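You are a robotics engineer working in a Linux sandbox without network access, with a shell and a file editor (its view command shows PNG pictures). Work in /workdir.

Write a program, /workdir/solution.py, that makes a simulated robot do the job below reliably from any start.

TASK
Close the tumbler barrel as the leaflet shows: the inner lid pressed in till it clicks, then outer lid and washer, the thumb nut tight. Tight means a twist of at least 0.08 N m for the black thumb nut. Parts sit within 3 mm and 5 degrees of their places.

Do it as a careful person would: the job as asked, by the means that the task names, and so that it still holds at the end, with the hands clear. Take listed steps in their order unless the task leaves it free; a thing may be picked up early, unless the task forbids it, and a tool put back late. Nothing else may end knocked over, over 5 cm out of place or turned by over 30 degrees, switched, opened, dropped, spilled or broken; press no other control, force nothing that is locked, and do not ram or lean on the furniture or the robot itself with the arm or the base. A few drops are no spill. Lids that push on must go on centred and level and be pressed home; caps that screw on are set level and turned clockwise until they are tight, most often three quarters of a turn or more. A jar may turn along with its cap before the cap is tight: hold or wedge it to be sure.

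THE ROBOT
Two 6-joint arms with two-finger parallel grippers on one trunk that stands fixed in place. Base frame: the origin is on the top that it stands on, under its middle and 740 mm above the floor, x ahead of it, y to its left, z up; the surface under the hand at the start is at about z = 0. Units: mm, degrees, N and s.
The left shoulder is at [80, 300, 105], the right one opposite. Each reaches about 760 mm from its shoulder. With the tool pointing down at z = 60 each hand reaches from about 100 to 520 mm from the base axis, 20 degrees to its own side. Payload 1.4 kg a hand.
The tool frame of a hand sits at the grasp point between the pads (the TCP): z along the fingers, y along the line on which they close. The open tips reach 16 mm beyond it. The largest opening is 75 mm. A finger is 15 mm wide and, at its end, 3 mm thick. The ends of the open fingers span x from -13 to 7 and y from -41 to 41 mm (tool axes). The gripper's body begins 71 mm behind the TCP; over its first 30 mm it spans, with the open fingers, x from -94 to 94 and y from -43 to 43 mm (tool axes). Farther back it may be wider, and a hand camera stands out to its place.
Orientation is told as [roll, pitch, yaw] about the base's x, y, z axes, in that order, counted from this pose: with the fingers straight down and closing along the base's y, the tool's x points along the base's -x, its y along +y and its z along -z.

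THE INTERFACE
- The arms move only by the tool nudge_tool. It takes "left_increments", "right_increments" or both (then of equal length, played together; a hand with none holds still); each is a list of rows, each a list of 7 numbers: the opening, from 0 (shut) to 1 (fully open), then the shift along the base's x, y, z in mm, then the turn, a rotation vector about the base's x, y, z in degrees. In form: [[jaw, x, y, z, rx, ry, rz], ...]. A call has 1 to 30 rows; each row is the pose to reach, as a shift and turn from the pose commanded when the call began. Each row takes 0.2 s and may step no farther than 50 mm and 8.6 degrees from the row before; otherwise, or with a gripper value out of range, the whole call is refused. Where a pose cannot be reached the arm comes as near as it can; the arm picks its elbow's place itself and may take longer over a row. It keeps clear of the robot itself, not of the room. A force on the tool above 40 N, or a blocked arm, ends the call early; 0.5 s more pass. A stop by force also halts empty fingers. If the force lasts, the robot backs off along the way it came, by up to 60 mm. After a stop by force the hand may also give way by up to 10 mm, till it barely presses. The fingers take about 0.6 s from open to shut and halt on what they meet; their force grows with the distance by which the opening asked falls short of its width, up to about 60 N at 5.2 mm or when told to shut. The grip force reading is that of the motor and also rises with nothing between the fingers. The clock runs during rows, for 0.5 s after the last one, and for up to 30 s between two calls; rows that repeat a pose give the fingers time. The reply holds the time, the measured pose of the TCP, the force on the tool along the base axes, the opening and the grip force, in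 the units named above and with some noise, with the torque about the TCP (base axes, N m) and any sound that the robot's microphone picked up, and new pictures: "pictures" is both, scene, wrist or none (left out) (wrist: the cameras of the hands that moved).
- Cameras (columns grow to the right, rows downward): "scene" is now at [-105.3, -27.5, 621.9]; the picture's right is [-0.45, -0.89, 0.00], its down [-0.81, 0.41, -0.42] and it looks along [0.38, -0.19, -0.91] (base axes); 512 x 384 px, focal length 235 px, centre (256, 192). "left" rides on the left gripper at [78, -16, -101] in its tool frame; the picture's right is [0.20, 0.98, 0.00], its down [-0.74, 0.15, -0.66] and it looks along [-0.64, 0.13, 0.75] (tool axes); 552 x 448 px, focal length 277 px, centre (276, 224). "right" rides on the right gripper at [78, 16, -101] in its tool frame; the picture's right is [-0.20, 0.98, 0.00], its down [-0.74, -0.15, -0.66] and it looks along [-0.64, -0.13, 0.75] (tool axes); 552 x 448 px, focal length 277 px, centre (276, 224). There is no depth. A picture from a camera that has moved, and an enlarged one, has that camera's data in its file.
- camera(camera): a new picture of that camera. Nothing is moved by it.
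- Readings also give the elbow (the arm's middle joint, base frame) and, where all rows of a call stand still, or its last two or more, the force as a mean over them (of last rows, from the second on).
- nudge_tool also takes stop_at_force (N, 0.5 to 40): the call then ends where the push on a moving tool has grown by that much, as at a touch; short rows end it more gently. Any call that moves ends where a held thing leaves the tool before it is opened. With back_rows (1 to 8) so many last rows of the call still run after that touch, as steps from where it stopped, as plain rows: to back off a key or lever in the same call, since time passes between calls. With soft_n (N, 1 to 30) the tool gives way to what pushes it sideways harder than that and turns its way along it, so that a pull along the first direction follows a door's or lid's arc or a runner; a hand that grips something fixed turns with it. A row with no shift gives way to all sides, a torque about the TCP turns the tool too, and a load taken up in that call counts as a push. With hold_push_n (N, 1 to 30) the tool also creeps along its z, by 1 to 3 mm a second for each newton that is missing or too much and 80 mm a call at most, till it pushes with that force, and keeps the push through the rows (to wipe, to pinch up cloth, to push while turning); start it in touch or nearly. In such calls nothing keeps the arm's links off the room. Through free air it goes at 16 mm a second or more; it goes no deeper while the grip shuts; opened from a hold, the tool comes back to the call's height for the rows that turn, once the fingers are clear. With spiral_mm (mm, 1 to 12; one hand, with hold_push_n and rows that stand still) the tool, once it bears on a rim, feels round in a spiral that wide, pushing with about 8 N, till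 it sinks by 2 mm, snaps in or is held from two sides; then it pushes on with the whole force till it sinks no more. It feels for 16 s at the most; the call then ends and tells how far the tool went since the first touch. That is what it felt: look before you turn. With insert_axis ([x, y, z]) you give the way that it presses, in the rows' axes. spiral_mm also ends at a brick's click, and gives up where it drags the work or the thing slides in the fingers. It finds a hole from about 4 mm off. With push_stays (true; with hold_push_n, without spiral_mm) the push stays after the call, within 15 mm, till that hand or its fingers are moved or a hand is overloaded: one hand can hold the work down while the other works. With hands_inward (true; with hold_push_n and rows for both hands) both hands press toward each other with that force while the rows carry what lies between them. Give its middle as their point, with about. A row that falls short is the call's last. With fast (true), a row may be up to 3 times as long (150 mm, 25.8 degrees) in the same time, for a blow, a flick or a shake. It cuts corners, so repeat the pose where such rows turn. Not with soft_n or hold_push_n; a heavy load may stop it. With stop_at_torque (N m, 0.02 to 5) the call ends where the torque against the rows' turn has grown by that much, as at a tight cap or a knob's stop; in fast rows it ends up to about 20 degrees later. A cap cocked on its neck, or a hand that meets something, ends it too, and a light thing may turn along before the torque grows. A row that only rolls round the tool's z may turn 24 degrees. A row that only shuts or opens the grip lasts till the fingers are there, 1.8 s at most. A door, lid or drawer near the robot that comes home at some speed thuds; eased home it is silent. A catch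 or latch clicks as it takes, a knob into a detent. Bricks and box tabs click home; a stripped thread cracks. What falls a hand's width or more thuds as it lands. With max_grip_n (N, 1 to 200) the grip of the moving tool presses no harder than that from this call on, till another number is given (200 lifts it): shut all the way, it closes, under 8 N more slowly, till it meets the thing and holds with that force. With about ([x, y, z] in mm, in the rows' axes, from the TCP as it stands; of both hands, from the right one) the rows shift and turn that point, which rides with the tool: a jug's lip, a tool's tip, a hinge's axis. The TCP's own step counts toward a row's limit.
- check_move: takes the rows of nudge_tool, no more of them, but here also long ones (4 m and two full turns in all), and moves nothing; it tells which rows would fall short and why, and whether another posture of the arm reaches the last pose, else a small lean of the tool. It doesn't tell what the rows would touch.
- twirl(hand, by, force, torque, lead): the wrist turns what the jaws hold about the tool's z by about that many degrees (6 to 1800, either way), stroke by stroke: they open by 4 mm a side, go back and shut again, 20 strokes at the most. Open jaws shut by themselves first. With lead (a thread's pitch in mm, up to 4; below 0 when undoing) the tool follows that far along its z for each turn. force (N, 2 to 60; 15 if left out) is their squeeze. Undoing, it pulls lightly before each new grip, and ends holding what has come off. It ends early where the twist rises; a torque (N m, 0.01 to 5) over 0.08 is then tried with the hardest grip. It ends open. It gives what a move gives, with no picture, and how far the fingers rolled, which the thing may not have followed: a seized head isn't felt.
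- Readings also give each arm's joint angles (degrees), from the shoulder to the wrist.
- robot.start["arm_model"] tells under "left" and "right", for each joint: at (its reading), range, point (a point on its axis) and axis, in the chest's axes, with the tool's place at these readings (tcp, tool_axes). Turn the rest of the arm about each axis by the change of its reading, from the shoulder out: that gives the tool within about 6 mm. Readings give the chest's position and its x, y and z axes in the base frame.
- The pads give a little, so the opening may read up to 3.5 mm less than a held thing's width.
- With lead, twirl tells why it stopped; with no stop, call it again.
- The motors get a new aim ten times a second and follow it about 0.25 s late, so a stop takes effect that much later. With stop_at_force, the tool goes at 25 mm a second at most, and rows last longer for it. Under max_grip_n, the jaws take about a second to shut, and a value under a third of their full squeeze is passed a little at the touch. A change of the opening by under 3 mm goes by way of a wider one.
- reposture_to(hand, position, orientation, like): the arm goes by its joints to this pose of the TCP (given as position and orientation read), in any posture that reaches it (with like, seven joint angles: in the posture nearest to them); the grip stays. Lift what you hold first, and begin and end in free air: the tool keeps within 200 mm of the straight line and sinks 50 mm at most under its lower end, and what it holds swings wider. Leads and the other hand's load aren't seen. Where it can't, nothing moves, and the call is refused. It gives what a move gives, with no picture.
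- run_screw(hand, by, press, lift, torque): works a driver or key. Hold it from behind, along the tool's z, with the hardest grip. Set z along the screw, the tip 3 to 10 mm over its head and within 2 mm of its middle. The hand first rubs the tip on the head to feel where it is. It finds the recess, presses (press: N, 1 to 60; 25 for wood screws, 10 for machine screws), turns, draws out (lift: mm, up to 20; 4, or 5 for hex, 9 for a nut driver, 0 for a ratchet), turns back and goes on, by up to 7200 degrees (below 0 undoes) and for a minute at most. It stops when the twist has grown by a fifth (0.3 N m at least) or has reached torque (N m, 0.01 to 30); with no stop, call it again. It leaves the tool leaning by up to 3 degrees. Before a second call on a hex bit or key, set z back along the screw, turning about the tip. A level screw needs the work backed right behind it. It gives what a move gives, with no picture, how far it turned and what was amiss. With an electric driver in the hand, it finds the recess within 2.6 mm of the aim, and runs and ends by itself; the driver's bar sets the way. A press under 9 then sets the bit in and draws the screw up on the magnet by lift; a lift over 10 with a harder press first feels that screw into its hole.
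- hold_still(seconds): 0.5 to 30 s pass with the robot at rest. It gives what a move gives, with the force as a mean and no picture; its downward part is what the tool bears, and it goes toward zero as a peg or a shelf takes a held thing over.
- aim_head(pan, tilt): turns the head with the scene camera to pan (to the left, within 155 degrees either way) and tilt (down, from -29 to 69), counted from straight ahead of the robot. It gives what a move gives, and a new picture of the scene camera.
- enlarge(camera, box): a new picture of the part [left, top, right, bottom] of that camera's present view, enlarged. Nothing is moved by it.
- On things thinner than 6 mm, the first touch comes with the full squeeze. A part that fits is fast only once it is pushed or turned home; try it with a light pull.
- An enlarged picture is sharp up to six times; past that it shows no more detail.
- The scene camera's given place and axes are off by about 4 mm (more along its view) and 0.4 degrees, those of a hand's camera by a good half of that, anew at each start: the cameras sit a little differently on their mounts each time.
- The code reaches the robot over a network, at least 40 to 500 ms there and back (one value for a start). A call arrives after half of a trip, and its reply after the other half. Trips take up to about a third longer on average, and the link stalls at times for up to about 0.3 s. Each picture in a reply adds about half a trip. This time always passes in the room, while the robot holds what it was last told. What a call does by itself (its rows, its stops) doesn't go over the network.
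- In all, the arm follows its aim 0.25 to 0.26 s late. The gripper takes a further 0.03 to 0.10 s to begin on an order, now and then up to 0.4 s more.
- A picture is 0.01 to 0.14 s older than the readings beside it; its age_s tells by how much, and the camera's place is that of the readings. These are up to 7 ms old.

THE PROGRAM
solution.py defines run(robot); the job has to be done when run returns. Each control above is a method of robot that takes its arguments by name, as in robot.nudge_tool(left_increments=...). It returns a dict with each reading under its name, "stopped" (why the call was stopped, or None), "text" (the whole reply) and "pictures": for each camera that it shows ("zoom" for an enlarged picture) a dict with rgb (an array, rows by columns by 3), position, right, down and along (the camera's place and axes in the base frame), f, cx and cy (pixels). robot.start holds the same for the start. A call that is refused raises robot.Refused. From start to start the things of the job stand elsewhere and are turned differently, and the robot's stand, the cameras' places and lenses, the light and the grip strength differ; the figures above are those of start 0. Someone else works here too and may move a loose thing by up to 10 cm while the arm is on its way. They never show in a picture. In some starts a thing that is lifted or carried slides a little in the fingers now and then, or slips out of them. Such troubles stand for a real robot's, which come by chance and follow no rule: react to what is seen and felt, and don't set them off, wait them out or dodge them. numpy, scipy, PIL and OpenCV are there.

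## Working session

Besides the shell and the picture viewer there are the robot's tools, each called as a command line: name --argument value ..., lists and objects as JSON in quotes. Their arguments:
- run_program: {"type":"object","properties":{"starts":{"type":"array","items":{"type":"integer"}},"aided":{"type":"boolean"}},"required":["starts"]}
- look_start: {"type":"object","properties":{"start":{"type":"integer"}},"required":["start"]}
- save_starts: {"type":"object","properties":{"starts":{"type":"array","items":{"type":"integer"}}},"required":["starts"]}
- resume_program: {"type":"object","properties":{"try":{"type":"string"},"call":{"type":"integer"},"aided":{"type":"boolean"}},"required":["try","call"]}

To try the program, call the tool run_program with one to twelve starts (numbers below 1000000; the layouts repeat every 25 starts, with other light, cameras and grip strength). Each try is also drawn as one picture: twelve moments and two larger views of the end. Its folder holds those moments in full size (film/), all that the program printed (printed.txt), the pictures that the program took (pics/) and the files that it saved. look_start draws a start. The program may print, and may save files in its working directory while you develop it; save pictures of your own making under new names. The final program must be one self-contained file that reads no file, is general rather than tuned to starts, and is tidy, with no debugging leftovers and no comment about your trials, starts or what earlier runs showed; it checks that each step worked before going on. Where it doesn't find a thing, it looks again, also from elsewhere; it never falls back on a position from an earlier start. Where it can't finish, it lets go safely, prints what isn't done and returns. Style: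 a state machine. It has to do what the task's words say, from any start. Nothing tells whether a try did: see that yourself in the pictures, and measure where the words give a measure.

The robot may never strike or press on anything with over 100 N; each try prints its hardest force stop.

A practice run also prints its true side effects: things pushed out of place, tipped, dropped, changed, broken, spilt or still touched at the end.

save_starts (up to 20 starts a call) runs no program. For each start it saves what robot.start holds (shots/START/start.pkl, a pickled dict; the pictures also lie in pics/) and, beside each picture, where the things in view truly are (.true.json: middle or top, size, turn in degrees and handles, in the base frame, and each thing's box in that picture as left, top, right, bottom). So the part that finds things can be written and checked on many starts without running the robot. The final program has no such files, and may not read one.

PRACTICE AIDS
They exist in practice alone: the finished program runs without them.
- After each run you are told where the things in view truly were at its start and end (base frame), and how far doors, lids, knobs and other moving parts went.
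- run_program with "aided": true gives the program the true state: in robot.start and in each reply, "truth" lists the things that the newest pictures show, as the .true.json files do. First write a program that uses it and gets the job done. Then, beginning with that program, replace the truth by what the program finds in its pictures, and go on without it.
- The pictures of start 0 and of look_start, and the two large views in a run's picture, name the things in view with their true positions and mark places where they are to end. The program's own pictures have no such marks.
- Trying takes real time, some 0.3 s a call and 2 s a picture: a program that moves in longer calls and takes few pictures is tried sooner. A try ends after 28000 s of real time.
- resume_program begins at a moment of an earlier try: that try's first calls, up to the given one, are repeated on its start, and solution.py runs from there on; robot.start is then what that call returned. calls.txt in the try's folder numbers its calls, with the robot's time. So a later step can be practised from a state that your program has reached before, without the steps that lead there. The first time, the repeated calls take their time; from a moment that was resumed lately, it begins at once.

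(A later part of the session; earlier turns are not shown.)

```bash
cd /workdir && cat src/i_job.py
```

```text
# ---------------------------------------------------------------- the job

STEPS = {INNER: "the inner lid pressed in", OUTER: "the outer lid put on", WASHER: "the washer put on",
         NUT: "the thumb nut tightened"}
HOVER = {INNER: 100.0, OUTER: 124.0, WASHER: 128.0, NUT: 126.0}     # of the part's foot, for the last look
FEEL = (0, 1.8, 1.8, 1.9, 2.0, 2.1, 2.6, 3.0, 3.3, 3.6)             # how far aside to feel for the way in
HEAD_POSES = ((-15, 60), (-40, 52), (10, 66))
TILTS = (0, 8, 14, -12, 20, -20, 28, 36, 44)
MOST_TROUBLES, MOST_TRIES = 10, 25      # in one step
TIGHT, NIP = 0.14, 8.0                  # N m, and the degrees by which the nut is turned beyond that
NUT_PUSH, NUT_GRIP = 13.0, 20.0


class Job:
    """A state machine. Each state is a method that does one step, checks it, and gives the next state."""

    def __init__(self, robot):
        self.robot, self.room = robot, Room()
        self.hands = [Hand(robot, side, self.room) for side in ARM_AXIS]
        self.hand = self.hands[1]
        self.todo = list(STEPS)
        self.tilt, self.yaw, self.line = 0, 0.0, None
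        self.origin = self.aside = None         # where the held part came from, and where it is to be set down
        self.astray = False                     # the part has left the hand, and may be on the barrel
        self.tight = False
        self.troubles = self.tries = 0

    @property
    def part(self):
        if self.hand.load is not None:
            return self.hand.load[0]
        return UPTURNED if self.todo[0] is OUTER and UPTURNED in self.room.parts else self.todo[0]

    def seat(self):
        barrel = self.room.parts[self.room.barrel]
        return Sighting(barrel.at(SEAT[self.part]), barrel.axis)

    def run(self, state):
        while state is not None:
            try:
                state = state()
            except Exception as trouble:            # whatever it is, the arms must be brought to a safe end
                print(f"Trouble: {trouble}")
                self.troubles += 1
                state = (self.recover if self.troubles < MOST_TROUBLES else
                         self.give_up if self.troubles < MOST_TROUBLES + 3 else None)
        print("Not done: " + ", ".join(STEPS[part] for part in self.todo) if self.todo else "The barrel is closed.")

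    # -- finding things

    def head_views(self, pan, tilt):
        """The head camera's whole picture, and a sharp one of the work area."""
        whole = self.robot.aim_head(pan=pan, tilt=tilt)["pictures"]["scene"]
        view = View(whole)
        pixels = np.clip(view.project(grid([-70, 300, 660], [-550, 340], [0])), 0, view.size)
        tile = np.ceil((np.ptp(pixels, axis=0) / view.size).max() * view.size[0] / 8) * np.array([4, 3])
        corner = np.clip(np.rint((pixels.min(0) + pixels.max(0)) / 2 - tile), 0, view.size - 2 * tile)
        boxes = [[int(x) for x in (*(corner + tile * k), *(corner + tile * (k + 1)))] for k in grid([0, 1], [0, 1])]
        return view, stitch(whole, [self.robot.enlarge(camera="scene", box=box)["pictures"]["zoom"] for box in boxes])

    def hide_robot(self, view):
        self.room.block_fixtures(view)
        for hand in self.hands:
            view.block(balls=np.column_stack(hand.balls(hand.joints)))
        return view

    def missing(self):
        """What has yet to be found, the large things first."""
        wanted = [self.room.barrel] + [part for part in (INNER, OUTER, NUT, WASHER) if part in self.todo]
        return [shape for shape in wanted if not self.room.knows(shape)]

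    def spot_parts(self, view, shapes, closer):
        """Finds the parts in a picture of the table. `closer` gives a second opinion on a doubtful one."""
        room = self.room

        def best_sighting(shape):
            for pose in [p for p in candidates(view, shape, room.hints(shape)) if room.could_lie(shape, p)][:3]:
                if pose.support < 0.72 or pose.seen < 0.8:
                    pose = closer(shape, pose)
                pose = room.rested(shape, pose, view.pos)
                if pose.support * min(pose.seen / 0.7, 1) > GOOD_FIT and room.could_lie(shape, pose):
                    return pose
            return Sighting([0, 0, 0])

        for wanted in shapes:
            for shape in set(room.parts) - room.stale:
                view.block(np.concatenate([circle(room.parts[shape], r + 2, z) for r, top in shape.bulk for z in (0, top)]))
            forms = (OUTER, UPTURNED) if wanted is OUTER and self.troubles else (wanted,)
            shape, pose = max(((form, best_sighting(form)) for form in forms), key=lambda found: found[1].support)
            if pose.support:
                room.put(shape, pose, 3.0)

    def look_round(self, shapes):
        """Looks for parts in the whole picture of the hand's camera."""
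        view = self.hand.overview()
        self.room.block_fixtures(view)
        self.spot_parts(view, shapes, lambda shape, pose: self.hand.find(shape, pose, 10))

    def survey(self):
        """With both arms drawn back, the head looks for what is missing."""
        room = self.room
        if room.leaflet is None:
            reply = self.robot.aim_head(pan=20 - 10 * self.troubles, tilt=55) if self.troubles else self.robot.start
            room.leaflet = find_leaflet(View(reply["pictures"]["scene"]))
        if room.leaflet is None:
            raise Trouble("the leaflet is not seen")
        for hand in self.hands:
            hand.park()

        def closer(shape, pose):
            box = whole.box(pose.at(shape.shoulder / 2), shape.radius + 35)
            if box is None:
                return pose
            close = self.hide_robot(View(self.robot.enlarge(camera="scene", box=box)["pictures"]["zoom"]))
            return locate(close, shape, pose, 25, lean_doubt(shape), 8)

        for pan, tilt in HEAD_POSES:
            whole, view = self.head_views(pan, tilt)
            self.hide_robot(view)
            if room.board is None:
                room.board = find_board(view)
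            self.spot_parts(view, self.missing(), closer)
            if not self.missing() and room.board is not None:
                break
        if room.board is None:
            raise Trouble("the board is not seen")
        return self.proceed(self.sweep)

    def proceed(self, search):
        """The next state; `search` if the barrel or the next part has to be found first."""
        if not self.room.knows(self.room.barrel):
            return search
        return self.search_barrel if self.astray else self.choose if self.room.knows(self.todo[0]) else search

    def sweep(self):
        """What the head does not see, the hands' cameras look for all over the table."""
        for hand in sorted(self.hands, key=lambda hand: hand is not self.hand):
            self.use(hand)
            for x, y in grid([40, 230, 420], [-450, -280, -110, 60, 230]):
                joints = hand.viewpoint(OUTER, Sighting([x, y, 0]), lowest=120)
                if joints is not None:
                    hand.travel(joints, exact=False)
                    self.look_round(self.missing())
                    if self.proceed(None):
                        return self.proceed(None)
        raise Trouble(f"the {self.missing()[0].name} is nowhere to be seen")

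    def search_barrel(self):
        """Looks whether a part that has left the fingers lies on the barrel."""
        hand, room, shape = self.hand, self.room, self.todo[0]
        hand.set_opening(FULL_OPENING)
        barrel = room.parts[room.barrel]
        joints = hand.viewpoint(room.barrel, barrel, unlike=[hand.joints], lowest=60)
        if joints is not None:
            hand.travel(joints)
            seen = max((hand.find(form, barrel, 15) for form in (room.barrel, AFTER[shape])), key=lambda pose: pose.support)
            if seen.support > GOOD_FIT:
                barrel = room.update(room.barrel, seen)
            for height, spread in ((SEAT[shape], 6), (ENTRY[shape], 8), (82, 45)):
                pose = hand.find(shape, Sighting(barrel.at(height)), spread, 20)
                if pose.support > GOOD_FIT and pose.seen > 0.55 and room.on_barrel(pose):
                    room.put(shape, pose)
                    self.astray = False
                    return self.next_part if self.sits(pose) else self.choose
            if seen.support < FAIR_FIT:
                hand.miss(room.barrel)
        self.astray = False
        return self.proceed(self.survey)

    # -- bringing a part to the barrel

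    def use(self, hand):
        if hand is not self.hand:
            self.hand.park()
            self.hand = hand

    def hold_for(self, pose, tilt):
        return nominal_hold(self.part, tilt, flat=not self.room.on_rib(pose))

    def take_merit(self, hand, pose, tilt):
        ignore = (self.room.barrel,) if self.room.on_barrel(pose) else ()
        return hand.best_yaw(self.part, self.hold_for(pose, tilt), pose, [0, self.part.grip.rise], ignore)

    def fit_merits(self, hand, held):
        """The merit of each yaw for putting the part on the barrel, and for turning it if it is the nut."""
        shape, seat, ignore = self.part, self.seat(), (self.room.barrel,)
        merits = hand.rate_stances(shape, held, seat, YAWS, [0, HOVER[shape] - SEAT[shape]], ignore)
        if shape is NUT:
            turning = hand.rate_stances(shape, nominal_hold(shape), seat, YAWS, [0, 6], ignore)
            merits = np.min([merits] + [np.roll(turning, k) for k in range(-4, 5)], 0)
        return merits

    def choose(self):
        """Chooses the hand and its lean. A part that no hand can both take and fit is first set aside."""
        shape, pose = self.part, self.room.parts[self.part]
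        self.tries += 1
        if self.tries > MOST_TRIES:
            return self.give_up

        def merit(hand, tilt, stance_merit):
            return stance_merit + 5 * hand.ready - 0.55 * abs(tilt)

        takes = {(hand, tilt): merit(hand, tilt, self.take_merit(hand, pose, tilt)[1]) for hand in self.hands for tilt in TILTS}
        fits = {(hand, tilt): merit(hand, tilt, 0 if shape is UPTURNED else self.fit_merits(hand, self.hold_for(pose, tilt)).max())
                for hand, tilt in takes if abs(tilt) <= shape.grip.lean}
        direct, taker, fitter = max(fits, key=lambda way: takes[way] + fits[way]), max(takes, key=takes.get), max(fits, key=fits.get)
        if not np.isfinite(takes[taker] + fits[fitter]):
            self.room.forget(shape)
            raise Trouble(f"the {shape.name} cannot be brought to the barrel")
        self.aside = None
        if takes[direct] + fits[direct] < takes[taker] + fits[fitter] - 35:
            self.aside = self.spot_for(taker[0], self.hold_for(pose, taker[1]), fitter[0])
        if self.aside is None and not np.isfinite(takes[direct] + fits[direct]):
            raise Trouble(f"there is no place to set the {shape.name} down")
        hand, self.tilt = direct if self.aside is None else taker
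        self.use(hand)
        if not hand.ready:
            hand.get_bearings()
            return self.choose
        return self.pick

    def spot_for(self, hand, held, taker):
        """A free place where one hand can set the part down and the other, or the same, take it upright; or None."""
        def merit(spot):
            return (hand.best_yaw(self.part, held, spot, [0, 35])[1] + self.take_merit(taker, spot, 0)[1] + spot.foot[2]
                    + 0.5 * min(self.room.to_things(spot.foot, (self.part,)) - self.part.radius, 40)
                    - 0.02 * norm(spot.foot - self.room.parts[self.room.barrel].foot))

        spots = [Sighting(spot) for spot in self.room.free_spots(self.part)
                 if 120 < norm(spot - ARM_AXIS[taker.side]) < 480 and 120 < norm(spot - ARM_AXIS[hand.side]) < 540]
        spot = max(spots[::len(spots) // 60 + 1], key=merit, default=None)
        return spot if spot is not None and np.isfinite(merit(spot)) else None

    def pick(self):
        hand, room, shape = self.hand, self.room, self.part
        hand.set_opening(shape.grip.width + PLAY)
        pose = room.parts[shape]
        hold, (yaw, _) = self.hold_for(pose, self.tilt), self.take_merit(hand, pose, self.tilt)
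        axes, tcp = stance(hold, pose, yaw)
        hand.travel(hand.joints_for(axes, tcp + pose.axis * shape.grip.rise))
        for height, spread in ((14, 15), (4, 4)):
            before, pose = pose, hand.sight(shape, spread)
            if pose is None:
                hand.miss(shape)
            if norm(pose.foot - before.foot) > 12 or angle(pose.axis, before.axis) > 8:
                return self.choose
            axes, tcp = stance(hold, pose, yaw)
            hand.move(axes, tcp + pose.axis * height, 0.25 * height)
        if hand.lower(axes, tcp, pose.axis) > 4.5:
            raise Trouble(f"the fingers do not get down beside the {shape.name}")
        hand.ease()
        held = pose.within(*hand.pose())
        if not hand.grip(shape):
            raise Trouble(f"the fingers missed the {shape.name}")
        hand.load, self.origin = (shape, held), None if room.on_barrel(pose) else pose
        del room.parts[shape]
        if shape is NUT and self.is_in(pose):
            return self.screw
        hand.rise(35 if self.origin else max(STUD_TOP + 10 - pose.foot[2], 20))
        held = hand.check_load()
        if shape is UPTURNED:
            return self.turn_over
        if shape is not WASHER and (hold.foot - held.foot) @ held.axis > 4.5:
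            raise Trouble(f"the {shape.name} hangs by the very fingertips")
        return self.set_aside if self.aside else self.carry

    def set_aside(self):
        """Sets the part down where that is planned, else where it came from, else on any free place."""
        hand, shape = self.hand, self.part
        spot, self.aside = self.aside or self.origin or self.spot_for(hand, hand.load[1], hand), None
        yaw, merit = hand.best_yaw(shape, hand.load[1], spot, [0, 30]) if spot else (0, -np.inf)
        if not np.isfinite(merit):
            self.origin = None
            raise Trouble(f"there is no place to set the {shape.name} down")
        hand.travel(hand.joints_for(*stance(hand.load[1], Sighting(spot.at(30), spot.axis), yaw)))
        hand.measure_load()
        axes, tcp = stance(hand.load[1], spot, yaw)
        hand.move(axes, tcp + spot.axis * 10, 1 if shape is WASHER else 2)
        hand.lower(axes, tcp - spot.axis * 8, spot.axis)
        self.room.put(shape, hand.release())
        hand.rise(shape.grip.rise)
        return self.proceed(self.survey)

    def turn_over(self):
        """Stands the upturned lid on its rim, and draws the rim's top back till the lid falls right side up."""
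        hand, width = self.hand, 2 * UPTURNED.radius
        leans = np.radians(np.linspace(-18, 28, 16))

        def on_edge(drawn=0.0):
            """The place where the lid will lie, in the frame of a tool that has been drawn back."""
            held = hand.load[1]
            down = unit(np.cross(held.axis, np.cross(held.foot, held.axis)))
            level = turn(np.cross(down, held.axis) * np.degrees(leans[0]))
            return Sighting(held.at(11) + down * width / 2 + level @ held.axis * (width / 2 - drawn), -level @ down)

        def merits(spot):
            return np.min([hand.rate_stances(UPTURNED, on_edge(drawn), spot, YAWS, [-8, 15]) for drawn in (0, 50, 100)], 0)

        spots = [Sighting(spot) for spot in self.room.free_spots(UPTURNED)]
        spot = max(spots[::len(spots) // 60 + 1], default=None,
                   key=lambda s: merits(s).max() + 0.5 * min(self.room.to_things(s.foot), width)
                   - 0.03 * norm(s.foot - hand.pose()[1]))
        if spot is None or not np.isfinite(merits(spot).max()):
            raise Trouble("there is no room to turn the outer lid over")
        yaw = YAWS[merits(spot).argmax()]
        hand.travel(hand.joints_for(*stance(on_edge(), Sighting(spot.at(20)), yaw)))
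        hand.check_load()
        axes, tcp = stance(on_edge(), spot, yaw)
        back = stance(on_edge(1), spot, yaw)[1] - tcp
        hand.move(axes, tcp + UP * 10, 2)
        hand.lower(axes, tcp - UP * 15, UP)
        hand.push(-UP * 3)
        hand.load = None
        hand.set_opening(8.0)
        arc = width * (np.outer(np.sin(leans), back) + np.outer(np.cos(leans), UP))
        hand.run_through(np.column_stack([arc - arc[0], np.zeros_like(arc)]))
        hand.move(axes, tcp + back * 100, 10)
        return self.survey

    def carry(self):
        """Takes the part to where the barrel is seen beside it, and then over the barrel."""
        hand, room, shape = self.hand, self.room, self.part
        for look_first in (True, False):
            held = hand.load[1]
            merits = self.fit_merits(hand, held)
            if not np.isfinite(merits.max()):
                raise Trouble(f"the {shape.name} cannot be fitted as it is held")
            self.yaw, seat = YAWS[merits.argmax()], self.seat()
            axes, tcp = stance(held, Sighting(seat.at(HOVER[shape] - SEAT[shape]), seat.axis), self.yaw)
            shy = np.cross(axes[:, 1], seat.axis) * (12 if shape in (WASHER, NUT) else 0)      # to leave the stud in view
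            hover = hand.joints_for(axes, tcp + shy)
            if joint_room(hover) < -1:
                hover = hand.joints_for(axes, tcp)
            beside = hand.viewpoint(room.barrel, room.parts[room.barrel], near=hover) if look_first else None
            hand.travel(hover if beside is None else beside)
            hand.check_load()
            if beside is not None and hand.sight(room.barrel, 15) is None:
                hand.miss(room.barrel)
        return self.insert

    def aim(self):
        """The held part's seat, from a last look past it: at the stud's tip where that shows, else at the barrel."""
        hand, shape, stack = self.hand, self.part, self.room.barrel
        barrel = self.room.parts[stack]
        small = shape in (WASHER, NUT)
        pose = hand.find(stack, barrel, 3, *((2, 10) if small else (0.1, 0.1)))
        if pose.support < 0.4 or norm(pose.at(80) - barrel.at(80)) > 8:
            hand.miss(stack)
        top = pose.at(80) + barrel.axis * (STUD_TOP - 80)
        if small:
            tip = hand.find(STUD_TIP, Sighting(top, barrel.axis), 2.5, 0.1, 0.01)
            top = tip.foot if tip.support > GOOD_FIT else top
        return Sighting(top - barrel.axis * (STUD_TOP - SEAT[shape]), barrel.axis)

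    def insert(self):
        """Lowers the part into the barrel or over the stud. If it meets an edge, it feels about for the way in."""
        hand, shape = self.hand, self.part
        seat, entry = self.aim(), ENTRY[shape] - SEAT[shape]
        up = seat.axis
        for k, aside in enumerate(FEEL):
            axes, tcp = stance(hand.load[1], seat, self.yaw)
            tcp = tcp + spoke(up, k) * aside
            if norm(np.cross(hand.pose()[1] - tcp, up)) > 6:
                hand.move(axes, tcp + up * (HOVER[shape] - SEAT[shape] - 3), 2)
            hand.move(axes, tcp + up * (entry + 4), 0.5)
            hand.lower(axes, tcp + up * (entry - 8), up)
            if hand.sink(axes, tcp, up, 9 if shape is INNER else 5.5) > entry - 5 and shape is not INNER:
                tcp = hand.rub(axes, tcp, up, 2.5)
                hand.sink(axes, tcp, up, 5.5)
            self.line = axes, tcp
            if shape is INNER and self.room.clicked:
                return self.let_go
            left = (hand.check_load().moved(*hand.pose()).foot - seat.foot) @ up
            if left < entry - 5:
                return self.press if shape is INNER else self.screw if shape is NUT else self.let_go
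            hand.ease()
            hand.rise(entry + 5 - left, up)
        raise Trouble(f"the {shape.name} does not go in")

    def snap_in(self):
        """Presses ever harder on the inner lid, or on its stud, till it clicks."""
        for force in range(11, 36, 3):
            if not self.room.clicked:
                self.hand.push(-self.seat().axis * force, self.line)
        if not self.room.clicked:
            raise Trouble("the inner lid does not click")

    def press(self):
        self.snap_in()
        return self.let_go

    def let_go(self):
        self.astray = True
        if self.hand.load is not None:
            self.hand.release()
        self.hand.rise(142 - self.hand.pose()[1][2])
        return self.inspect

    def is_in(self, pose):
        """Whether the part is in the barrel's mouth or over the stud."""
        seat = self.seat()
        off = pose.foot - seat.foot
        return norm(np.cross(off, seat.axis)) < 3.5 and off @ seat.axis < ENTRY[self.part] - SEAT[self.part] - 5

    def sits(self, pose):
        """Whether the part is where it belongs, and as fast as it should be."""
        seat = self.seat()
        return (pose.support > GOOD_FIT and self.is_in(pose) and abs((pose.foot - seat.foot) @ seat.axis) < 3
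                and angle(pose.axis, seat.axis) < (12 if self.part is WASHER else 4)
                and {INNER: self.room.clicked, NUT: self.room.clicked and self.tight}.get(self.part, True))

    def inspect(self):
        hand, room, shape = self.hand, self.room, self.part
        barrel = hand.find(AFTER[shape], room.parts[room.barrel], 6)
        if barrel.support > GOOD_FIT:
            room.update(room.barrel, barrel)
        if not self.sits(hand.find(shape, self.seat(), 5)):
            raise Trouble(f"the {shape.name} does not sit where it belongs")
        return self.next_part

    def next_part(self):
        shape = self.todo.pop(0)
        self.room.parts.pop(shape, None)
        self.room.rebuild(AFTER[shape])
        self.astray, self.troubles, self.tries = False, 0, 0
        return self.proceed(self.survey) if self.todo else self.finish

    # -- the nut

    def screw(self):
        """Turns the nut clockwise, stroke by stroke and pressing on it, till it resists twice in a row."""
        hand, hold, up = self.hand, nominal_hold(NUT), self.seat().axis
        self.astray, self.tight, resisted = True, False, False
        nut = Sighting(hand.release().foot, up)
        yaw = yaw_of(hold, nut, hand.pose()[0])
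        hand.move(*stance(hold, nut, yaw), 3)
        for stroke in range(40):
            first, last = free_arc(hand.rate_stances(NUT, hold, nut, YAWS, [0, 3], (self.room.barrel,)), yaw)
            if resisted:
                first = min(first, max(yaw, last + 50))
                last = max(last, first - 50)
            hand.wheel(hold, nut, yaw, first)
            seen = hand.find(NUT, nut, 3, 1, 3)
            if seen.support < GOOD_FIT:
                seen = hand.find(NUT, nut, 12, 1, 3)
            nut = Sighting(seen.at(9) - up * 9 if seen.support > GOOD_FIT else nut.foot, up)
            self.line = stance(hold, nut, first)
            hand.move(*self.line, 0.6)
            if not hand.grip(NUT, NUT_GRIP):
                raise Trouble("the fingers missed the nut")
            if not self.room.clicked:
                hand.grip(NUT)
                self.snap_in()
            push = min(8 + stroke / 2, NUT_PUSH)        # it keeps the barrel from turning along
            hand.push(-up * push, self.line)
            stopped = hand.wheel(hold, nut, first, last, 2.0 if resisted else 8.0, push, stop_at_torque=TIGHT)
            yaw, again, resisted = yaw_of(hold, nut, hand.pose()[0]), resisted, "torque" in (stopped or "")
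            self.tight = again and resisted and abs(wrap(first - yaw)) < 25 and self.room.clicked
            if self.tight:
                hand.grip(NUT)
                hand.wheel(hold, nut, yaw, yaw - NIP, 2.0, NUT_PUSH)
            hand.ease()
            hand.set_opening(NUT.grip.width + 12)
            if self.tight:
                return self.let_go
        raise Trouble("the nut does not get tight")

    # -- endings

    def finish(self):
        for hand in self.hands:
            hand.park()

    def recover(self):
        """Gets the hand into free air. What it still holds is put back, to be taken anew."""
        hand, room = self.hand, self.room
        hand.ease()
        if hand.load is not None and (not hand.holds(self.part) or self.part is INNER and room.clicked):
            hand.load, self.astray = None, True
        if hand.load is None and hand.opening < 1:
            hand.set_opening(float(hand.read("grip_width")) + PLAY)
        if hand.clearance(hand.joints) < 15 or self.astray:
            hand.rise(45)
        if hand.load is None:
            return self.proceed(self.survey) if room.board is not None else self.survey
        if room.barrel in room.stale:
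            self.look_round([room.barrel])
        self.aside = None
        return self.set_aside

    def give_up(self):
        """Sets down what is in the hand, and draws the arms back."""
        hand = self.hand
        if self.troubles <= MOST_TROUBLES and self.recover() == self.set_aside:
            self.set_aside()
        if hand.load is not None:
            axes, tcp = hand.pose()
            hand.lower(axes, tcp * [1, 1, 0], UP, 5)
            hand.release()
            hand.rise(45)
        return self.finish


def free_arc(merits, yaw):
    """The ends of the run of workable yaws around the given one: the anticlockwise end first."""
    def end(way):
        steps = yaw + way * np.arange(0, 240, 6.0)
        good = merits[np.rint((wrap(steps) + 180) / 6).astype(int) % len(merits)] > 15
        return steps[max(np.r_[good, False].argmin() - 1, 0)]

    first, last = end(1), end(-1)
    spare = max(first - last - 180, 0) / 2
    return first - spare, last + spare


def run(robot):
    job = Job(robot)
    job.run(job.survey)
```

```bash
cd /workdir && cat src/g_arm.py
```

```text
# ---------------------------------------------------------------- moving an arm

FULL_OPENING = 75.0
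LINK_BALLS = 10
TIP = 15.0                              # the fingertips lie this far beyond the TCP
PARKED = {"left": np.array([0.0, -25, 85, 85, 0, -50]), "right": np.array([0.0, -25, 85, 85, 0, 50])}
STIFFNESS = np.array([80.0, 80.0, 80.0, 40.0, 40.0, 15.0])      # of the joints, N m per radian
# What may be amiss in the readings: six joint offsets, the wrist's sag, and a shift.
ERROR_SIZES = np.array([0.7, 1.3, 1.3, 3.5, 1.5, 3.0, 0.8, 7.0, 7.0, 4.0])
USUAL_ERRORS = np.array([0, 0, 0, 0, 0, 0, -1.8, 0, 0, 0])


class Trouble(Exception):
    """A step did not work out."""


class Arm:
    """Moves one arm by where its tool truly is: the readings are corrected by what its camera has seen."""

    def __init__(self, robot, side, room):
        self.robot, self.side, self.room = robot, side, room
        self.reading = robot.start
        self.first_joints = self.joints
        self.opening = FULL_OPENING
        self.errors = USUAL_ERRORS.copy()
        self.margin = 40.0
        self.chance = np.random.default_rng(0)
        self.load = None
        self.barred = []                # read poses that the robot has refused as too near to its body
        self.aim = self.read_pose       # the command, counted from the last reading in free air

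    # -- readings and their errors

    def read(self, name):
        return np.array(self.reading[f"{self.side}_{name}"], float)

    @property
    def read_pose(self):
        return Rotation.from_euler("xyz", self.read("orientation"), degrees=True).as_matrix() @ DOWN, self.read("position")

    @property
    def joints(self):
        return inverse(self.side, *self.read_pose)

    def bent(self, joints, errors):
        true = joints + errors[:6]
        true[..., 3] += errors[6] * np.radians(joints[..., 1:4].sum(-1) - 180)
        return true

    def shift(self, errors):
        """The readings are about right where the arm began."""
        return (errors[7:10] + forward(self.side, self.first_joints)[1]
                - forward(self.side, self.bent(self.first_joints, errors))[1])

    def pose(self, joints=None, errors=None):
        """The true tool axes and TCP."""
        errors = self.errors if errors is None else errors
        axes, tcp, _ = forward(self.side, self.bent(self.joints if joints is None else joints, errors))
        return axes, tcp + self.shift(errors)

    def joints_for(self, axes, tcp):
        true = inverse(self.side, axes, tcp - self.shift(self.errors))
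        joints = true
        for _ in range(3):
            joints = joints + true - self.bent(joints, self.errors)
        return joints

    # -- keeping clear

    def balls(self, joints, opening=None):
        """Middles and radii of balls that cover the links (the first LINK_BALLS of them), the hand and its load."""
        axes, tcp = self.pose(joints)
        shoulder, elbow, wrist = (p[..., None, :] for p in forward(self.side, joints)[2])
        hand = hand_balls(self.side, opening or max(self.opening, float(self.read("grip_width"))))
        if self.load is not None:
            shape, held = self.load
            hand = np.vstack([hand, np.column_stack([circle(held, shape.radius - 5, shape.shoulder / 2, 8), np.full(8, 7.0)])])
        t = np.linspace(0, 1, LINK_BALLS // 2)[:, None]
        middles = [shoulder + (elbow - shoulder) * t, elbow + (wrist - elbow) * t,
                   tcp[..., None, :] + np.einsum("...ij,kj->...ki", axes, hand[:, :3])]
        return np.concatenate(middles, -2), np.r_[35, 35, 35, 45, 55, 55, 50, 45, 42, 42, hand[:, 3]]

    def clearance(self, joints, ignore=(), opening=None, ground=True):
        """The least gap between the arm with its load and anything else, for one or many sets of joints."""
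        points, radii = self.balls(np.nan_to_num(joints), opening)
        own = to_segment(points[..., LINK_BALLS:, :], points[..., :1, :], points[..., 4:5, :]) - 25 - radii[LINK_BALLS:]
        points, radii = points[..., 3:, :], radii[3:]
        distance = self.room.to_things(points, (*ignore, self.load and self.load[0]))
        other = ARM_AXIS["left" if self.side == "right" else "right"]
        distance = np.minimum(distance, to_box(points, other + [70, 0, 300], [220, 60, 300]))
        if ground:
            distance = np.minimum(distance, self.room.to_ground(points))
        return np.minimum(own.min(-1), (distance - radii).min(-1))

    def to_barred(self, joints):
        """How far the hand is from the nearest pose that the robot has refused, for many sets of joints."""
        axes, tcp, _ = forward(self.side, joints)
        apart = [np.linalg.norm(tcp - barred[1] + (axes - barred[0]) @ [-70, 0, -70], axis=-1) for barred in self.barred]
        return np.min([np.full(tcp.shape[:-1], 1e3), *apart], 0)

    def plan(self, goal):
        """Joints to pass on a short way to the goal that keeps clear of everything, and the load level."""
        start = self.joints
        need = min(0.6 * self.margin, self.clearance(np.array([start, goal])).min() - 3)
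        t = np.linspace(0, 1, 10)[:, None]

        def rate(vias, t=t):
            ends = np.concatenate([np.tile(start, (len(vias), 1, 1)), vias, np.tile(goal, (len(vias), 1, 1))], 1)
            way = (ends[:, :-1, None] * (1 - t) + ends[:, 1:, None] * t).reshape(len(vias), -1, 6)
            gap = self.clearance(way)
            steps = np.linalg.norm(np.diff(way, axis=1) * [5, 5, 4, 3, 3, 1.5], axis=-1)
            lack = np.maximum(self.margin - gap, 0) + 8 * np.maximum(need + 2 - gap, 0)
            if self.load is not None:
                lack += 15 * np.linalg.norm((self.pose(way)[0] @ self.load[1].axis)[..., :2], axis=-1)
            return (steps * (1 + 0.3 * (lack[:, 1:] + lack[:, :-1]))).sum(1), gap.min(1)

        best = np.array([start + (goal - start) * k / 3 for k in (1, 2)])
        cost, gap = (x[0] for x in rate(best[None], np.linspace(0, 1, 20)[:, None]))
        if gap > min(self.margin, need + 1 + 0.3 * self.margin * (need >= 0.6 * self.margin)):
            return [goal]
        lifted = np.array([np.r_[end[0], PARKED[self.side][1:5], end[5]] for end in (start, goal)])
        for spread in (0, 20, 12, 25, 8, 5, 12, 3, 2):
            if spread:
                vias = best + self.chance.normal(0, spread, (90, 2, 6)) * [1, 0.7, 0.7, 0.7, 0.5, 1.5]
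            else:
                vias = np.array([start, goal]) + (lifted - [start, goal]) * self.chance.random((90, 2, 1))
            vias = np.clip(vias, JOINT_LOW + 1, JOINT_HIGH - 1)
            costs = rate(vias)[0]
            if costs.min() < cost:
                best, cost = vias[costs.argmin()], costs.min()
        if rate(best[None], np.linspace(0, 1, 30)[:, None])[1][0] < need:
            raise Trouble(f"the {self.side} arm has no free way")
        return [*best, goal]

    # -- moving

    def play(self, rows, **options):
        """Runs rows of (shift, turn) and gives the reason for a stop, if any."""
        jaw = min(max(self.opening / FULL_OPENING, 0.0), 1.0)
        increments = [[jaw, *map(float, row)] for row in rows]
        self.reading = self.robot.nudge_tool(**{self.side + "_increments": increments}, **options)
        self.room.heard += str(self.reading.get("heard") or "")
        stopped = self.reading["stopped"]
        self.aim = self.read_pose if stopped else (turn(rows[-1][3:]) @ self.aim[0], self.aim[1] + rows[-1][:3])
        if "robot's body" in self.reading["text"] and f"{len(rows)} (row" in self.reading["text"]:
            self.barred.append(self.read_pose)
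        return stopped

    def poses_between(self, start, goal, pace):
        """Read poses on the straight way by the joints, a row apart; the last one is repeated."""
        for count in range(1, 200):
            axes, tcp, _ = forward(self.side, np.linspace(start, goal, count + 1))
            turns = turn_vector(axes[1:] @ axes[:-1].transpose(0, 2, 1))
            if np.linalg.norm(np.diff(tcp, axis=0), axis=1).max() <= pace and np.linalg.norm(turns, axis=1).max() <= 7.5:
                break
        return [*zip(axes[1:], tcp[1:]), (axes[-1], tcp[-1])]

    def follow(self, poses, **options):
        """Through read poses, one a row."""
        from_axes, origin = self.read_pose
        for first in range(0, len(poses), 30):
            part = poses[first:first + 30]
            stopped = self.play([np.r_[tcp - origin, turn_vector(axes @ from_axes.T)] for axes, tcp in part], **options)
            if stopped:
                return stopped
            from_axes, origin = part[-1]
        return None

    def travel(self, goal, exact=True):
        """To the goal, round whatever is in the way."""
        corners = [self.joints, *self.plan(goal)]
        stopped = self.follow([pose for a, b in zip(corners, corners[1:]) for pose in self.poses_between(a, b, 35)])
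        if stopped:
            raise Trouble(f"the {self.side} arm was stopped on its way: {stopped}")
        if exact and norm(self.pose()[1] - self.pose(goal)[1]) > 25:
            raise Trouble(f"the {self.side} arm fell short")
        self.aim = self.read_pose

    def set_opening(self, opening, **options):
        self.opening = opening
        return self.play([np.zeros(6)], **options)

    def park(self):
        if np.abs(self.joints - PARKED[self.side]).max() > 4:
            self.set_opening(4.0)
            self.travel(PARKED[self.side])

    def steps_to(self, joints, start):
        """The shift and turn from a read pose to one or many sets of joints."""
        if np.min(joint_room(joints)) < -3:
            raise Trouble(f"the {self.side} arm does not reach that far")
        axes, tcp, _ = forward(self.side, joints)
        return np.concatenate([tcp - start[1], turn_vector(axes @ start[0].T)], -1)

    def step_to(self, axes, tcp):
        """The shift and turn of the readings that take the tool to a true pose."""
        return self.steps_to(self.joints_for(axes, tcp), self.read_pose)

    def nudge(self, step, pace=12.0):
        """Changes the command by a short step, in a straight line. A stretched arm is given time to stop swaying."""
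        calm = 3 if norm((self.read("position") - ARM_AXIS[self.side])[:2]) > 430 else 1
        count = max(int(max(norm(step[:3]) / pace, norm(step[3:]) / 5)) + 1, calm)
        self.run_through([step * min(k / count, 1) for k in range(1, min(count + calm + 1, 31))])

    def run_through(self, rows):
        stopped = self.play(rows)
        if stopped:
            raise Trouble(f"the {self.side} arm was stopped: {stopped}")

    def move(self, axes, tcp, tolerance=1.5):
        """In a straight line through free air to a true pose, correcting for friction till it is met."""
        for attempt in range(9):
            step = self.step_to(axes, tcp)
            if attempt and norm(step[:3]) < tolerance and norm(step[3:]) < max(tolerance, 0.6):
                break
            if attempt > 2 and norm(step[:3]) > 4 + tolerance:
                break
            self.nudge(step * (0.8 if attempt else 1))
        if norm(self.pose()[1] - tcp) > 3 + tolerance:
            raise Trouble(f"the {self.side} arm was held up")
        self.aim = self.read_pose

    def rise(self, height, up=UP):
        """Straight up by about that much, or as far as the arm reaches."""
        axes, tcp = self.pose()
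        heights = np.linspace(0, max(height, 0), 13)
        within = joint_room(self.joints_for(axes[None].repeat(13, 0), tcp + np.outer(heights, up))) > -1
        self.move(axes, tcp + up * heights[max(np.r_[within, False].argmin() - 1, 0)], 3)

    def lower(self, axes, tcp, up, stride=2.5):
        """Step by step down the line through `tcp` along `up`, till there or till the tool bears on something.
        Gives the height that is left."""
        stalled, give = False, norm(self.steps_to(self.leading(self.joints, up * 2.5), self.read_pose)[:3])
        for count in range(40):
            now_axes, before = self.pose()
            height = (before - tcp) @ up
            if height < 0.3:
                break
            down = stride if stalled else min(stride, height + 0.2)
            step = self.step_to(now_axes, before - up * down)
            self.nudge(step if stalled else step + 0.7 * self.step_to(axes, tcp + up * height))
            stalled = (before - self.pose()[1]) @ up < 0.4 * down
            if not stalled:
                self.aim = self.read_pose
            elif norm(self.aim[1] - self.read_pose[1]) > max(give, 3.5) + 2.5 * (count < 3):
                break
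        return float((self.pose()[1] - tcp) @ up)

    def leading(self, joints, force):
        """The joints to command so that the soft arm, held at these joints, pushes with this force."""
        shifts = self.pose(joints[..., None, :] + 0.01 * np.eye(6))[1] - self.pose(joints)[1][..., None, :]
        return joints + np.degrees(shifts / np.radians(0.01) / 1000 @ force / STIFFNESS)

    def push(self, force, line=None, pace=4.0):
        """Bears with this force on what the tool touches, keeping to a line (tool axes, a point) if one is given."""
        joints = self.joints
        if line is not None:
            way = unit(force)
            joints = self.joints_for(line[0], line[1] + way * ((self.pose()[1] - line[1]) @ way))
        self.nudge(self.steps_to(self.leading(joints, force), self.aim), pace)

    def sink(self, axes, tcp, up, force):
        """Pushes down the line through `tcp` till the tool goes no farther. Gives the height that is left."""
        for _ in range(12):
            before = self.pose()[1]
            self.push(-up * force, (axes, tcp))
            if (before - self.pose()[1]) @ up < 0.6 or (self.pose()[1] - tcp) @ up < -8:
                break
        return float((self.pose()[1] - tcp) @ up)

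    def rub(self, axes, tcp, up, force):
        """Bearing on an edge, slides to and fro across the line through `tcp` till the tool sinks.
        Gives the point on the new line."""
        top = self.pose()[1] @ up
        for k in range(10):
            self.push(-up * force, (axes, tcp + spoke(up, k) * (3 + 0.25 * k)), 1.5)
            off = self.pose()[1] - tcp
            if (tcp + off) @ up < top - 1.5:
                return tcp + off - up * (off @ up)
        return tcp

    def ease(self):
        """Takes all push away."""
        if norm(self.aim[1] - self.read_pose[1]) > 1:
            self.push(np.zeros(3))
```

```bash
cd /workdir && cat src/h_hand.py
```

```text
# ---------------------------------------------------------------- a hand with its camera

EYE_AXES = {"right": Rotation.from_matrix([[-0.203, 0.9792, 0], [-0.7386, -0.1531, -0.6566],
                                           [-0.6429, -0.1332, 0.7543]]).as_matrix()}
EYE_AXES["left"] = EYE_AXES["right"] * [[-1, 1, -1], [1, -1, 1], [1, -1, 1]]
EYE_PLACE = {"right": np.array([78.25, 16.2, -100.05]), "left": np.array([78.25, -16.2, -100.05])}
# The finger on the side of +y, from its pad: corners of its body, and edges (from, to, outward) that the camera sees.
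FINGER = np.array([(x, y, z) for z, back, thick in ((15, -6, 2.5), (-1, -19, 5.5), (-25, -36, 10), (-62, -80, 17))
                   for x in (back, 6.5) for y in (0, thick)], float)
FINGER_EDGES = np.array([[(-18.4, 0, -1), (-8.8, 0, 10), (-1, -1, 1)], [(-4, 0, 14.9), (4, 0, 14.9), (0, 0, 1)],
                         [(6.5, 7.94, -15), (6.5, 3.56, 8), (0, 1, 0)]])
GOOD_FIT, FAIR_FIT = 0.55, 0.45
YAWS = np.arange(-180, 180, 6.0)
PLAY = 20.0                             # how much wider than a part the fingers open


class Hand(Arm):
    """An arm that looks at things with its own camera, and learns the errors of its readings from that."""

    def __init__(self, robot, side, room):
        super().__init__(robot, side, room)
        self.eye = EYE_PLACE[side].copy()
        self.lens = View(robot.start["pictures"][side])
        self.lens.pos, self.lens.axes = EYE_PLACE[side], EYE_AXES[side]
        self.eye_known = False
        self.marks, self.misfit = [], 0.0       # what it has seen, and how badly the errors explain that
        self.lookouts = []                      # the joints at which it has taken its bearings

    @property
    def ready(self):
        return len(self.lookouts) >= 3

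    def both_fingers(self, points):
        points = points + [0, float(self.read("grip_width")) / 2, 0]
        return points, points * [1, -1, 1]

    def snap(self, point, radius):
        """An enlarged picture of a ball, all in the tool frame, and the joints at which it was taken."""
        box = self.lens.box(point + EYE_PLACE[self.side] - self.eye, radius)
        if box is None:
            return None, None
        view = View(self.robot.enlarge(camera=self.side, box=box)["pictures"]["zoom"])
        axes = view.axes.T @ EYE_AXES[self.side]
        joints = inverse(self.side, axes, view.pos - axes @ EYE_PLACE[self.side])
        view.pos, view.axes = self.eye, EYE_AXES[self.side]
        return view, joints

    def find_eye(self):
        """Measures where the camera sits on the hand, from the edges of the open fingers."""
        view, _ = self.snap(np.array([-5.0, 0.0, 0.0]), 50)
        view.pos = EYE_PLACE[self.side]
        begin, end, outward = (np.repeat(FINGER_EDGES[:, k], 12, 0) for k in range(3))
        points = begin + (end - begin) * np.tile(np.linspace(0, 1, 12), 3)[:, None]
        points, ahead, outside = (np.vstack(self.both_fingers(points + 0.01 * way)) for way in (0, end - begin, outward))
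        scale, kinds = view.scale(points[0]), np.full(len(points), "dark")
        for span in (7, 6, 5, 4, 3, 2, 1.5, 1, 1):
            pixels = view.project(points)
            normals = (view.project(ahead) - pixels)[:, ::-1] * [1, -1]
            normals *= (np.sign((normals * (view.project(outside) - pixels)).sum(1)) / np.hypot(*normals.T))[:, None]
            offset, strength = find_edges(view, pixels, normals, kinds, span * scale)
            jacobian = np.stack([((view.project(points - 0.01 * e) - pixels) * normals).sum(1) for e in np.eye(3)], 1)
            jacobian, offset, change = jacobian * 100 / scale, offset / scale, np.zeros(3)
            for width in (1, 0.5, 0.3, 0.2):
                w = np.clip(strength / 0.2, 0, 1) / (1 + ((offset - jacobian @ change) / (width * span)) ** 2) ** 2
                change = np.linalg.solve((jacobian.T * w) @ jacobian + 0.01 * np.eye(3), (jacobian.T * w) @ offset)
            view.pos = view.pos + change
        if w.mean() > 0.4 and norm(view.pos - EYE_PLACE[self.side]) < 12:
            self.eye, self.eye_known = view.pos, True

    def fit_errors(self):
        """The errors of the readings with which each part is seen at one place from everywhere, and the misfit."""
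        joints, points, directions, doubts = (np.array([mark[k] for mark in self.marks]) for k in range(4))
        stays = [mark[4] for mark in self.marks]
        groups = [(stay, np.array([s is stay for s in stays])) for stay in dict.fromkeys(stays)]

        def misfit(x):
            axes, tcp = self.pose(joints, USUAL_ERRORS + x * ERROR_SIZES)
            seen = np.hstack([tcp + np.einsum("nij,nj->ni", axes, points),
                              np.degrees(np.einsum("nij,nj->ni", axes[:, :2], directions))])
            parts = [x]
            for stay, rows in groups:
                values = np.vstack([seen[rows], stay.values])
                spread = np.vstack([doubts[rows], stay.doubts])
                off = ((values - np.average(values, 0, spread ** -2.0)) / spread).ravel()
                parts.append(off * np.sqrt(2 / (1 + np.sqrt(1 + off ** 2 / 4))))
            return np.concatenate(parts)

        fit = least_squares(misfit, (self.errors - USUAL_ERRORS) / ERROR_SIZES)
        return USUAL_ERRORS + fit.x * ERROR_SIZES, 2 * fit.cost

    def hide_hand(self, view, spare=None):
        for finger in self.both_fingers(FINGER):
            view.block(finger)
        if self.load is not None and self.load[0] is not spare:
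            load, held = self.load
            view.block(np.concatenate([circle(held, load.radius + 0.7, z) for z in (0, load.shoulder)]))

    def look(self, shape, guess, spread, tilt_doubt=10.0, height_doubt=30.0, rises=(0.0,)):
        """Finds a part near the guess. Gives it in the tool frame, with the joints of that moment."""
        local = guess.within(*self.pose())
        view, joints = self.snap(local.at(shape.shoulder * 0.6), np.hypot(shape.radius, shape.shoulder * 0.4) + spread + 2)
        if view is None:
            return Sighting(local.foot, local.axis), self.joints
        self.hide_hand(view, shape)
        return locate(view, shape, local, spread, tilt_doubt, height_doubt, rises), joints

    def find(self, shape, guess, *doubts):
        """Like look, but gives the part in the base frame."""
        seen, joints = self.look(shape, guess, *doubts)
        return seen.moved(*self.pose(joints))

    def sight(self, shape, spread):
        """Looks at a part where the room has it, and notes what is seen. Gives the sighting, or None."""
        room = self.room
        guess, stay = room.parts[shape], room.stays[shape]
        rises = (0.0,) if spread < 12 else (-spread / 2, 0.0, spread / 2)
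        seen, joints = self.look(shape, guess, spread, 10 if stay.level or shape is WASHER else 20, 30, rises)
        if seen.support < GOOD_FIT or seen.seen < 0.55:
            return None
        pose = seen.moved(*self.pose(joints))
        if shape is WASHER:
            if stay.level:
                line = pose.at(1) - Sighting(self.eye).moved(*self.pose(joints)).foot
                pose = Sighting(pose.at(1) - UP + line * (guess.foot[2] + 1 - pose.at(1)[2]) / line[2], UP, pose.support)
            room.parts[shape] = pose
            if self.ready:
                return pose
        point = seen.at(shape.shoulder)
        off, lean = norm(point - self.eye) * (0.002 + 0.03 / shape.radius), 0.2 + 20 / shape.radius
        if shape is WASHER:
            off, lean = 3 * off, 15.0
        self.marks.append([joints, point, seen.axis, [off, off, off, lean, lean], stay])
        fit = self.fit_errors()
        if fit[1] > self.misfit + 25:           # more than the arm's errors can explain: the part has been moved
            room.put(shape, pose)
            self.marks[-1][-1] = room.stays[shape]
            fit = self.fit_errors()
        self.errors, self.misfit = fit
        return room.update(shape, seen.moved(*self.pose(joints)))

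    def in_view(self, joints, shape, pose):
        """Whether the camera would have a free view of a part, for one or many sets of joints."""
        axes, tcp = self.pose(joints)
        rim = np.concatenate([circle(pose, shape.radius, z, 6) for z in (0, shape.shoulder)])
        local = np.einsum("...ji,...kj->...ki", axes, rim - tcp[..., None, :])
        pixels = self.lens.project(local)
        free = self.lens.shows(pixels, 12).all(-1) & (np.linalg.norm(local - self.eye, axis=-1).max(-1) < 380)
        rays = local - self.eye
        rays /= np.linalg.norm(rays, axis=-1, keepdims=True)
        screens = [(np.array([x, y * (self.opening / 2 + 3), z]), r)
                   for x, z, r in ((0, 10, 6), (-8, -5, 13), (-20, -30, 24)) for y in (1, -1)]
        if self.load is not None:
            screens.append((self.load[1].at(self.load[0].shoulder), self.load[0].radius))
        hidden = np.any([np.linalg.norm(np.cross(rays, p - self.eye), axis=-1) < r for p, r in screens], 0)
        eye, top = (tcp + axes @ self.eye)[..., None, :], pose.at(shape.shoulder + 3)
        line = top + (eye - top) * np.linspace(0.1, 0.8, 8)[:, None]
        steep = (eye - top)[..., 0, :] @ pose.axis > 0.7 * np.linalg.norm(eye - top, axis=-1)[..., 0]
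        ignore = (shape, *(s for s, p in self.room.parts.items() if norm((p.foot - pose.foot)[:2]) < 8))
        return free & steep & (hidden.mean(-1) < 0.2) & (self.room.to_things(line, ignore).min(-1) > 0.6 * shape.radius)

    def overview(self):
        """The camera's whole picture in the base frame, with the fingers and the load hidden."""
        view = View(self.robot.camera(camera=self.side)["pictures"][self.side])
        view.pos, view.axes = self.eye, EYE_AXES[self.side]
        self.hide_hand(view)
        view.block(grid([-90, 5], [-45, 45], [-62, -80]))
        axes, tcp = self.pose()
        view.pos, view.axes = tcp + axes @ view.pos, view.axes @ axes.T
        return view

    def viewpoint(self, shape, pose, near=None, unlike=(), lowest=30):
        """Joints from which a part is well seen, near the given ones or unlike some others; None if there are none."""
        chance, count = self.chance, 5000
        axes = (spin(2, chance.uniform(-180, 180, count)) @ spin(1, chance.uniform(-40, 8, count) * chance.random(count))
                @ spin(0, chance.normal(0, 5, count)) @ DOWN)
        sideways = 30 if self.load is None else 40 + 1.6 * self.load[0].radius
        local = chance.uniform([-50, -sideways, lowest], [25, sideways, 190], (count, 3))
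        joints = self.joints_for(axes, pose.at(shape.shoulder) - np.einsum("nij,nj->ni", axes, local))
        fits = joint_room(joints) > 2
        joints, local = joints[fits], local[fits]
        if len(joints):
            fits = self.in_view(joints, shape, pose)
            joints, local = joints[fits], local[fits]
        if not len(joints):
            return None
        gap = self.clearance(joints)
        cost = 0.25 * np.linalg.norm(local, axis=1) + 4 * np.maximum(self.margin - gap, 0)
        cost += np.linalg.norm((joints - (self.joints if near is None else near)) * [1, 1, 1, 1, 1, 0.5], axis=1) * (
            0.1 if near is None else 1.0)
        if len(unlike):
            apart = np.linalg.norm((joints[:, None] - np.array(unlike)) * [1, 0.5, 0.5, 1, 1, 1], axis=2).min(1)
            cost -= np.minimum(apart, 90)
        cost[gap < 0.7 * self.margin] = np.inf
        return joints[cost.argmin()] if np.isfinite(cost.min()) else None

    def get_bearings(self):
        """Learns the camera's place and the arm's errors by looking at the large parts from several sides."""
        room = self.room
        self.set_opening(FULL_OPENING)
        large = [shape for shape in (room.barrel, INNER, OUTER, UPTURNED) if shape in room.parts]
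        large.sort(key=lambda shape: abs(norm(room.parts[shape].foot - ARM_AXIS[self.side]) - 280))
        for shape in large * 3 + [shape for shape in (NUT, WASHER) if shape in room.parts] * 3:
            if not self.eye_known:
                self.find_eye()
            joints = self.viewpoint(shape, room.parts[shape], unlike=self.lookouts)
            if joints is None:
                continue
            self.travel(joints)
            if not self.eye_known:
                continue
            others = [s for s in large if s is not shape and self.in_view(self.joints, s, room.parts[s])]
            sighted = [self.sight(s, 15 if len(self.marks) > 1 else 45) for s in [shape] + others[:1]]
            if any(sighted):
                self.lookouts.append(joints)
                self.margin = (30.0, 22.0, 18.0)[len(self.lookouts) - 1]
            if sighted[0] is None and shape is room.barrel:
                self.miss(shape)
            if self.ready:
                return
        raise Trouble(f"the {self.side} hand's camera does not find the parts")

    def miss(self, shape):
        self.room.forget(shape)
        raise Trouble(f"the {shape.name} is not where it was")

    # -- taking and placing

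    def rate_stances(self, shape, held, target, yaws, rises, ignore=()):
        """Merit of bringing a part, held like that, to the target at each yaw; -inf where it cannot be done."""
        axes, tcp = stance(held, target, yaws)
        joints = self.joints_for(axes, tcp + np.multiply.outer(rises, target.axis)[:, None])
        opening = shape.grip.width + PLAY
        room = joint_room(joints).min(0)
        gap = self.clearance(joints, (shape, *ignore), opening, ground=False).min(0)
        tips = np.vstack([(FINGER[:8] + [0, y / 2, 0]) * [1, side, 1] for side in (1, -1) for y in (opening, shape.grip.width)])
        ground = self.room.to_ground(tcp[:, None] + tips @ axes.transpose(0, 2, 1)).min(1)
        merit = (np.minimum(room, 12) + np.minimum(gap, 25) + 4 * np.minimum(ground, 3)
                 - np.maximum(40 - self.to_barred(joints).min(0), 0) - np.abs(joints[0, :, 4:]) @ [0.1, 0.04])
        return np.where((room > 0) & (gap > 1) & (ground > 0.2), merit, -np.inf)

    def best_yaw(self, shape, held, target, rises, ignore=()):
        """The best yaw for a stance and its merit."""
        merits = self.rate_stances(shape, held, target, YAWS, rises, ignore)
        if shape is WASHER and self.room.on_rib(target):
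            askew = np.abs(wrap(2 * (YAWS + 90 - self.room.board[2])) / 2)
            merits = np.where(askew < 25, merits - 0.6 * askew, -np.inf)
        return YAWS[merits.argmax()], merits.max()

    def wheel(self, held, target, start, end, pace=8.0, force=0.0, **options):
        """Turns the tool about a part's axis from one yaw to another, pushing down the axis all the way."""
        yaws = np.r_[np.linspace(start, end, int(abs(end - start) / pace) + 2)[1:], end]
        joints = self.leading(self.joints_for(*stance(held, target, yaws)), -target.axis * force)
        return self.play(self.steps_to(joints, self.aim), **options)

    def grip(self, shape, force=None):
        """Shuts the fingers; tells whether they hold something as wide as the part's grip."""
        self.set_opening(0.0, max_grip_n=force or shape.grip.force)
        return self.holds(shape)

    def release(self):
        """Takes the push off the load and opens the fingers; gives where the load is left."""
        self.ease()
        (shape, held), self.load = self.load, None
        pose = held.moved(*self.pose())
        self.set_opening(shape.grip.width + 14)
        return pose

    def holds(self, shape):
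        return max(shape.grip.width - 4.5, 0.3) < self.read("grip_width") < shape.grip.width + 2.5

    def measure_load(self):
        """Measures how the part sits in the fingers, where it may have slid. Tells whether it is seen there."""
        shape, held = self.load
        tries = ((held, 4, 10), (Sighting(held.at(-6), held.axis), 4, 10), (held, 12, 20))
        best = Sighting(held.foot, held.axis)
        for guess, spread, lean in tries if self.holds(shape) else ():
            seen, _ = self.look(shape, guess.moved(*self.pose()), spread, lean)
            best = max(best, seen, key=lambda pose: pose.support)
            if best.support > GOOD_FIT:
                break
        if best.support > FAIR_FIT:
            self.load = shape, best
        return best.support > FAIR_FIT

    def check_load(self):
        """How the part sits in the fingers."""
        if not self.measure_load():
            raise Trouble(f"the {self.load[0].name} is not in the hand as it should be")
        return self.load[1]


def nominal_hold(shape, tilt=0, flat=False):
    """A part in the tool frame, when the fingers take it while they lean outward by `tilt`.
    They cannot reach below a part that lies flat."""
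    sin, cos = np.sin(np.radians(tilt)), np.cos(np.radians(tilt))
    axis = np.array([-sin, 0, -cos])
    tips = max(shape.grip.tips, 0.3) if flat else shape.grip.tips
    return Sighting([0, shape.grip.off, TIP - 4] - axis * (tips + 4 * cos + 5 * abs(sin)), axis)


def yaw_of(held, target, axes):
    """The yaw of the stance that is nearest to these tool axes."""
    about_up = swing(target.axis, UP) @ axes @ DOWN @ swing(UP, DOWN @ held.axis)
    return float(np.degrees(np.arctan2(about_up[1, 0], about_up[0, 0])))


def stance(held, target, yaw):
    """The tool's axes and TCP that put a part, held like that, at the target."""
    axes = swing(UP, target.axis) @ spin(2, yaw) @ swing(DOWN @ held.axis, UP) @ DOWN
    return axes, target.foot - axes @ held.foot
```

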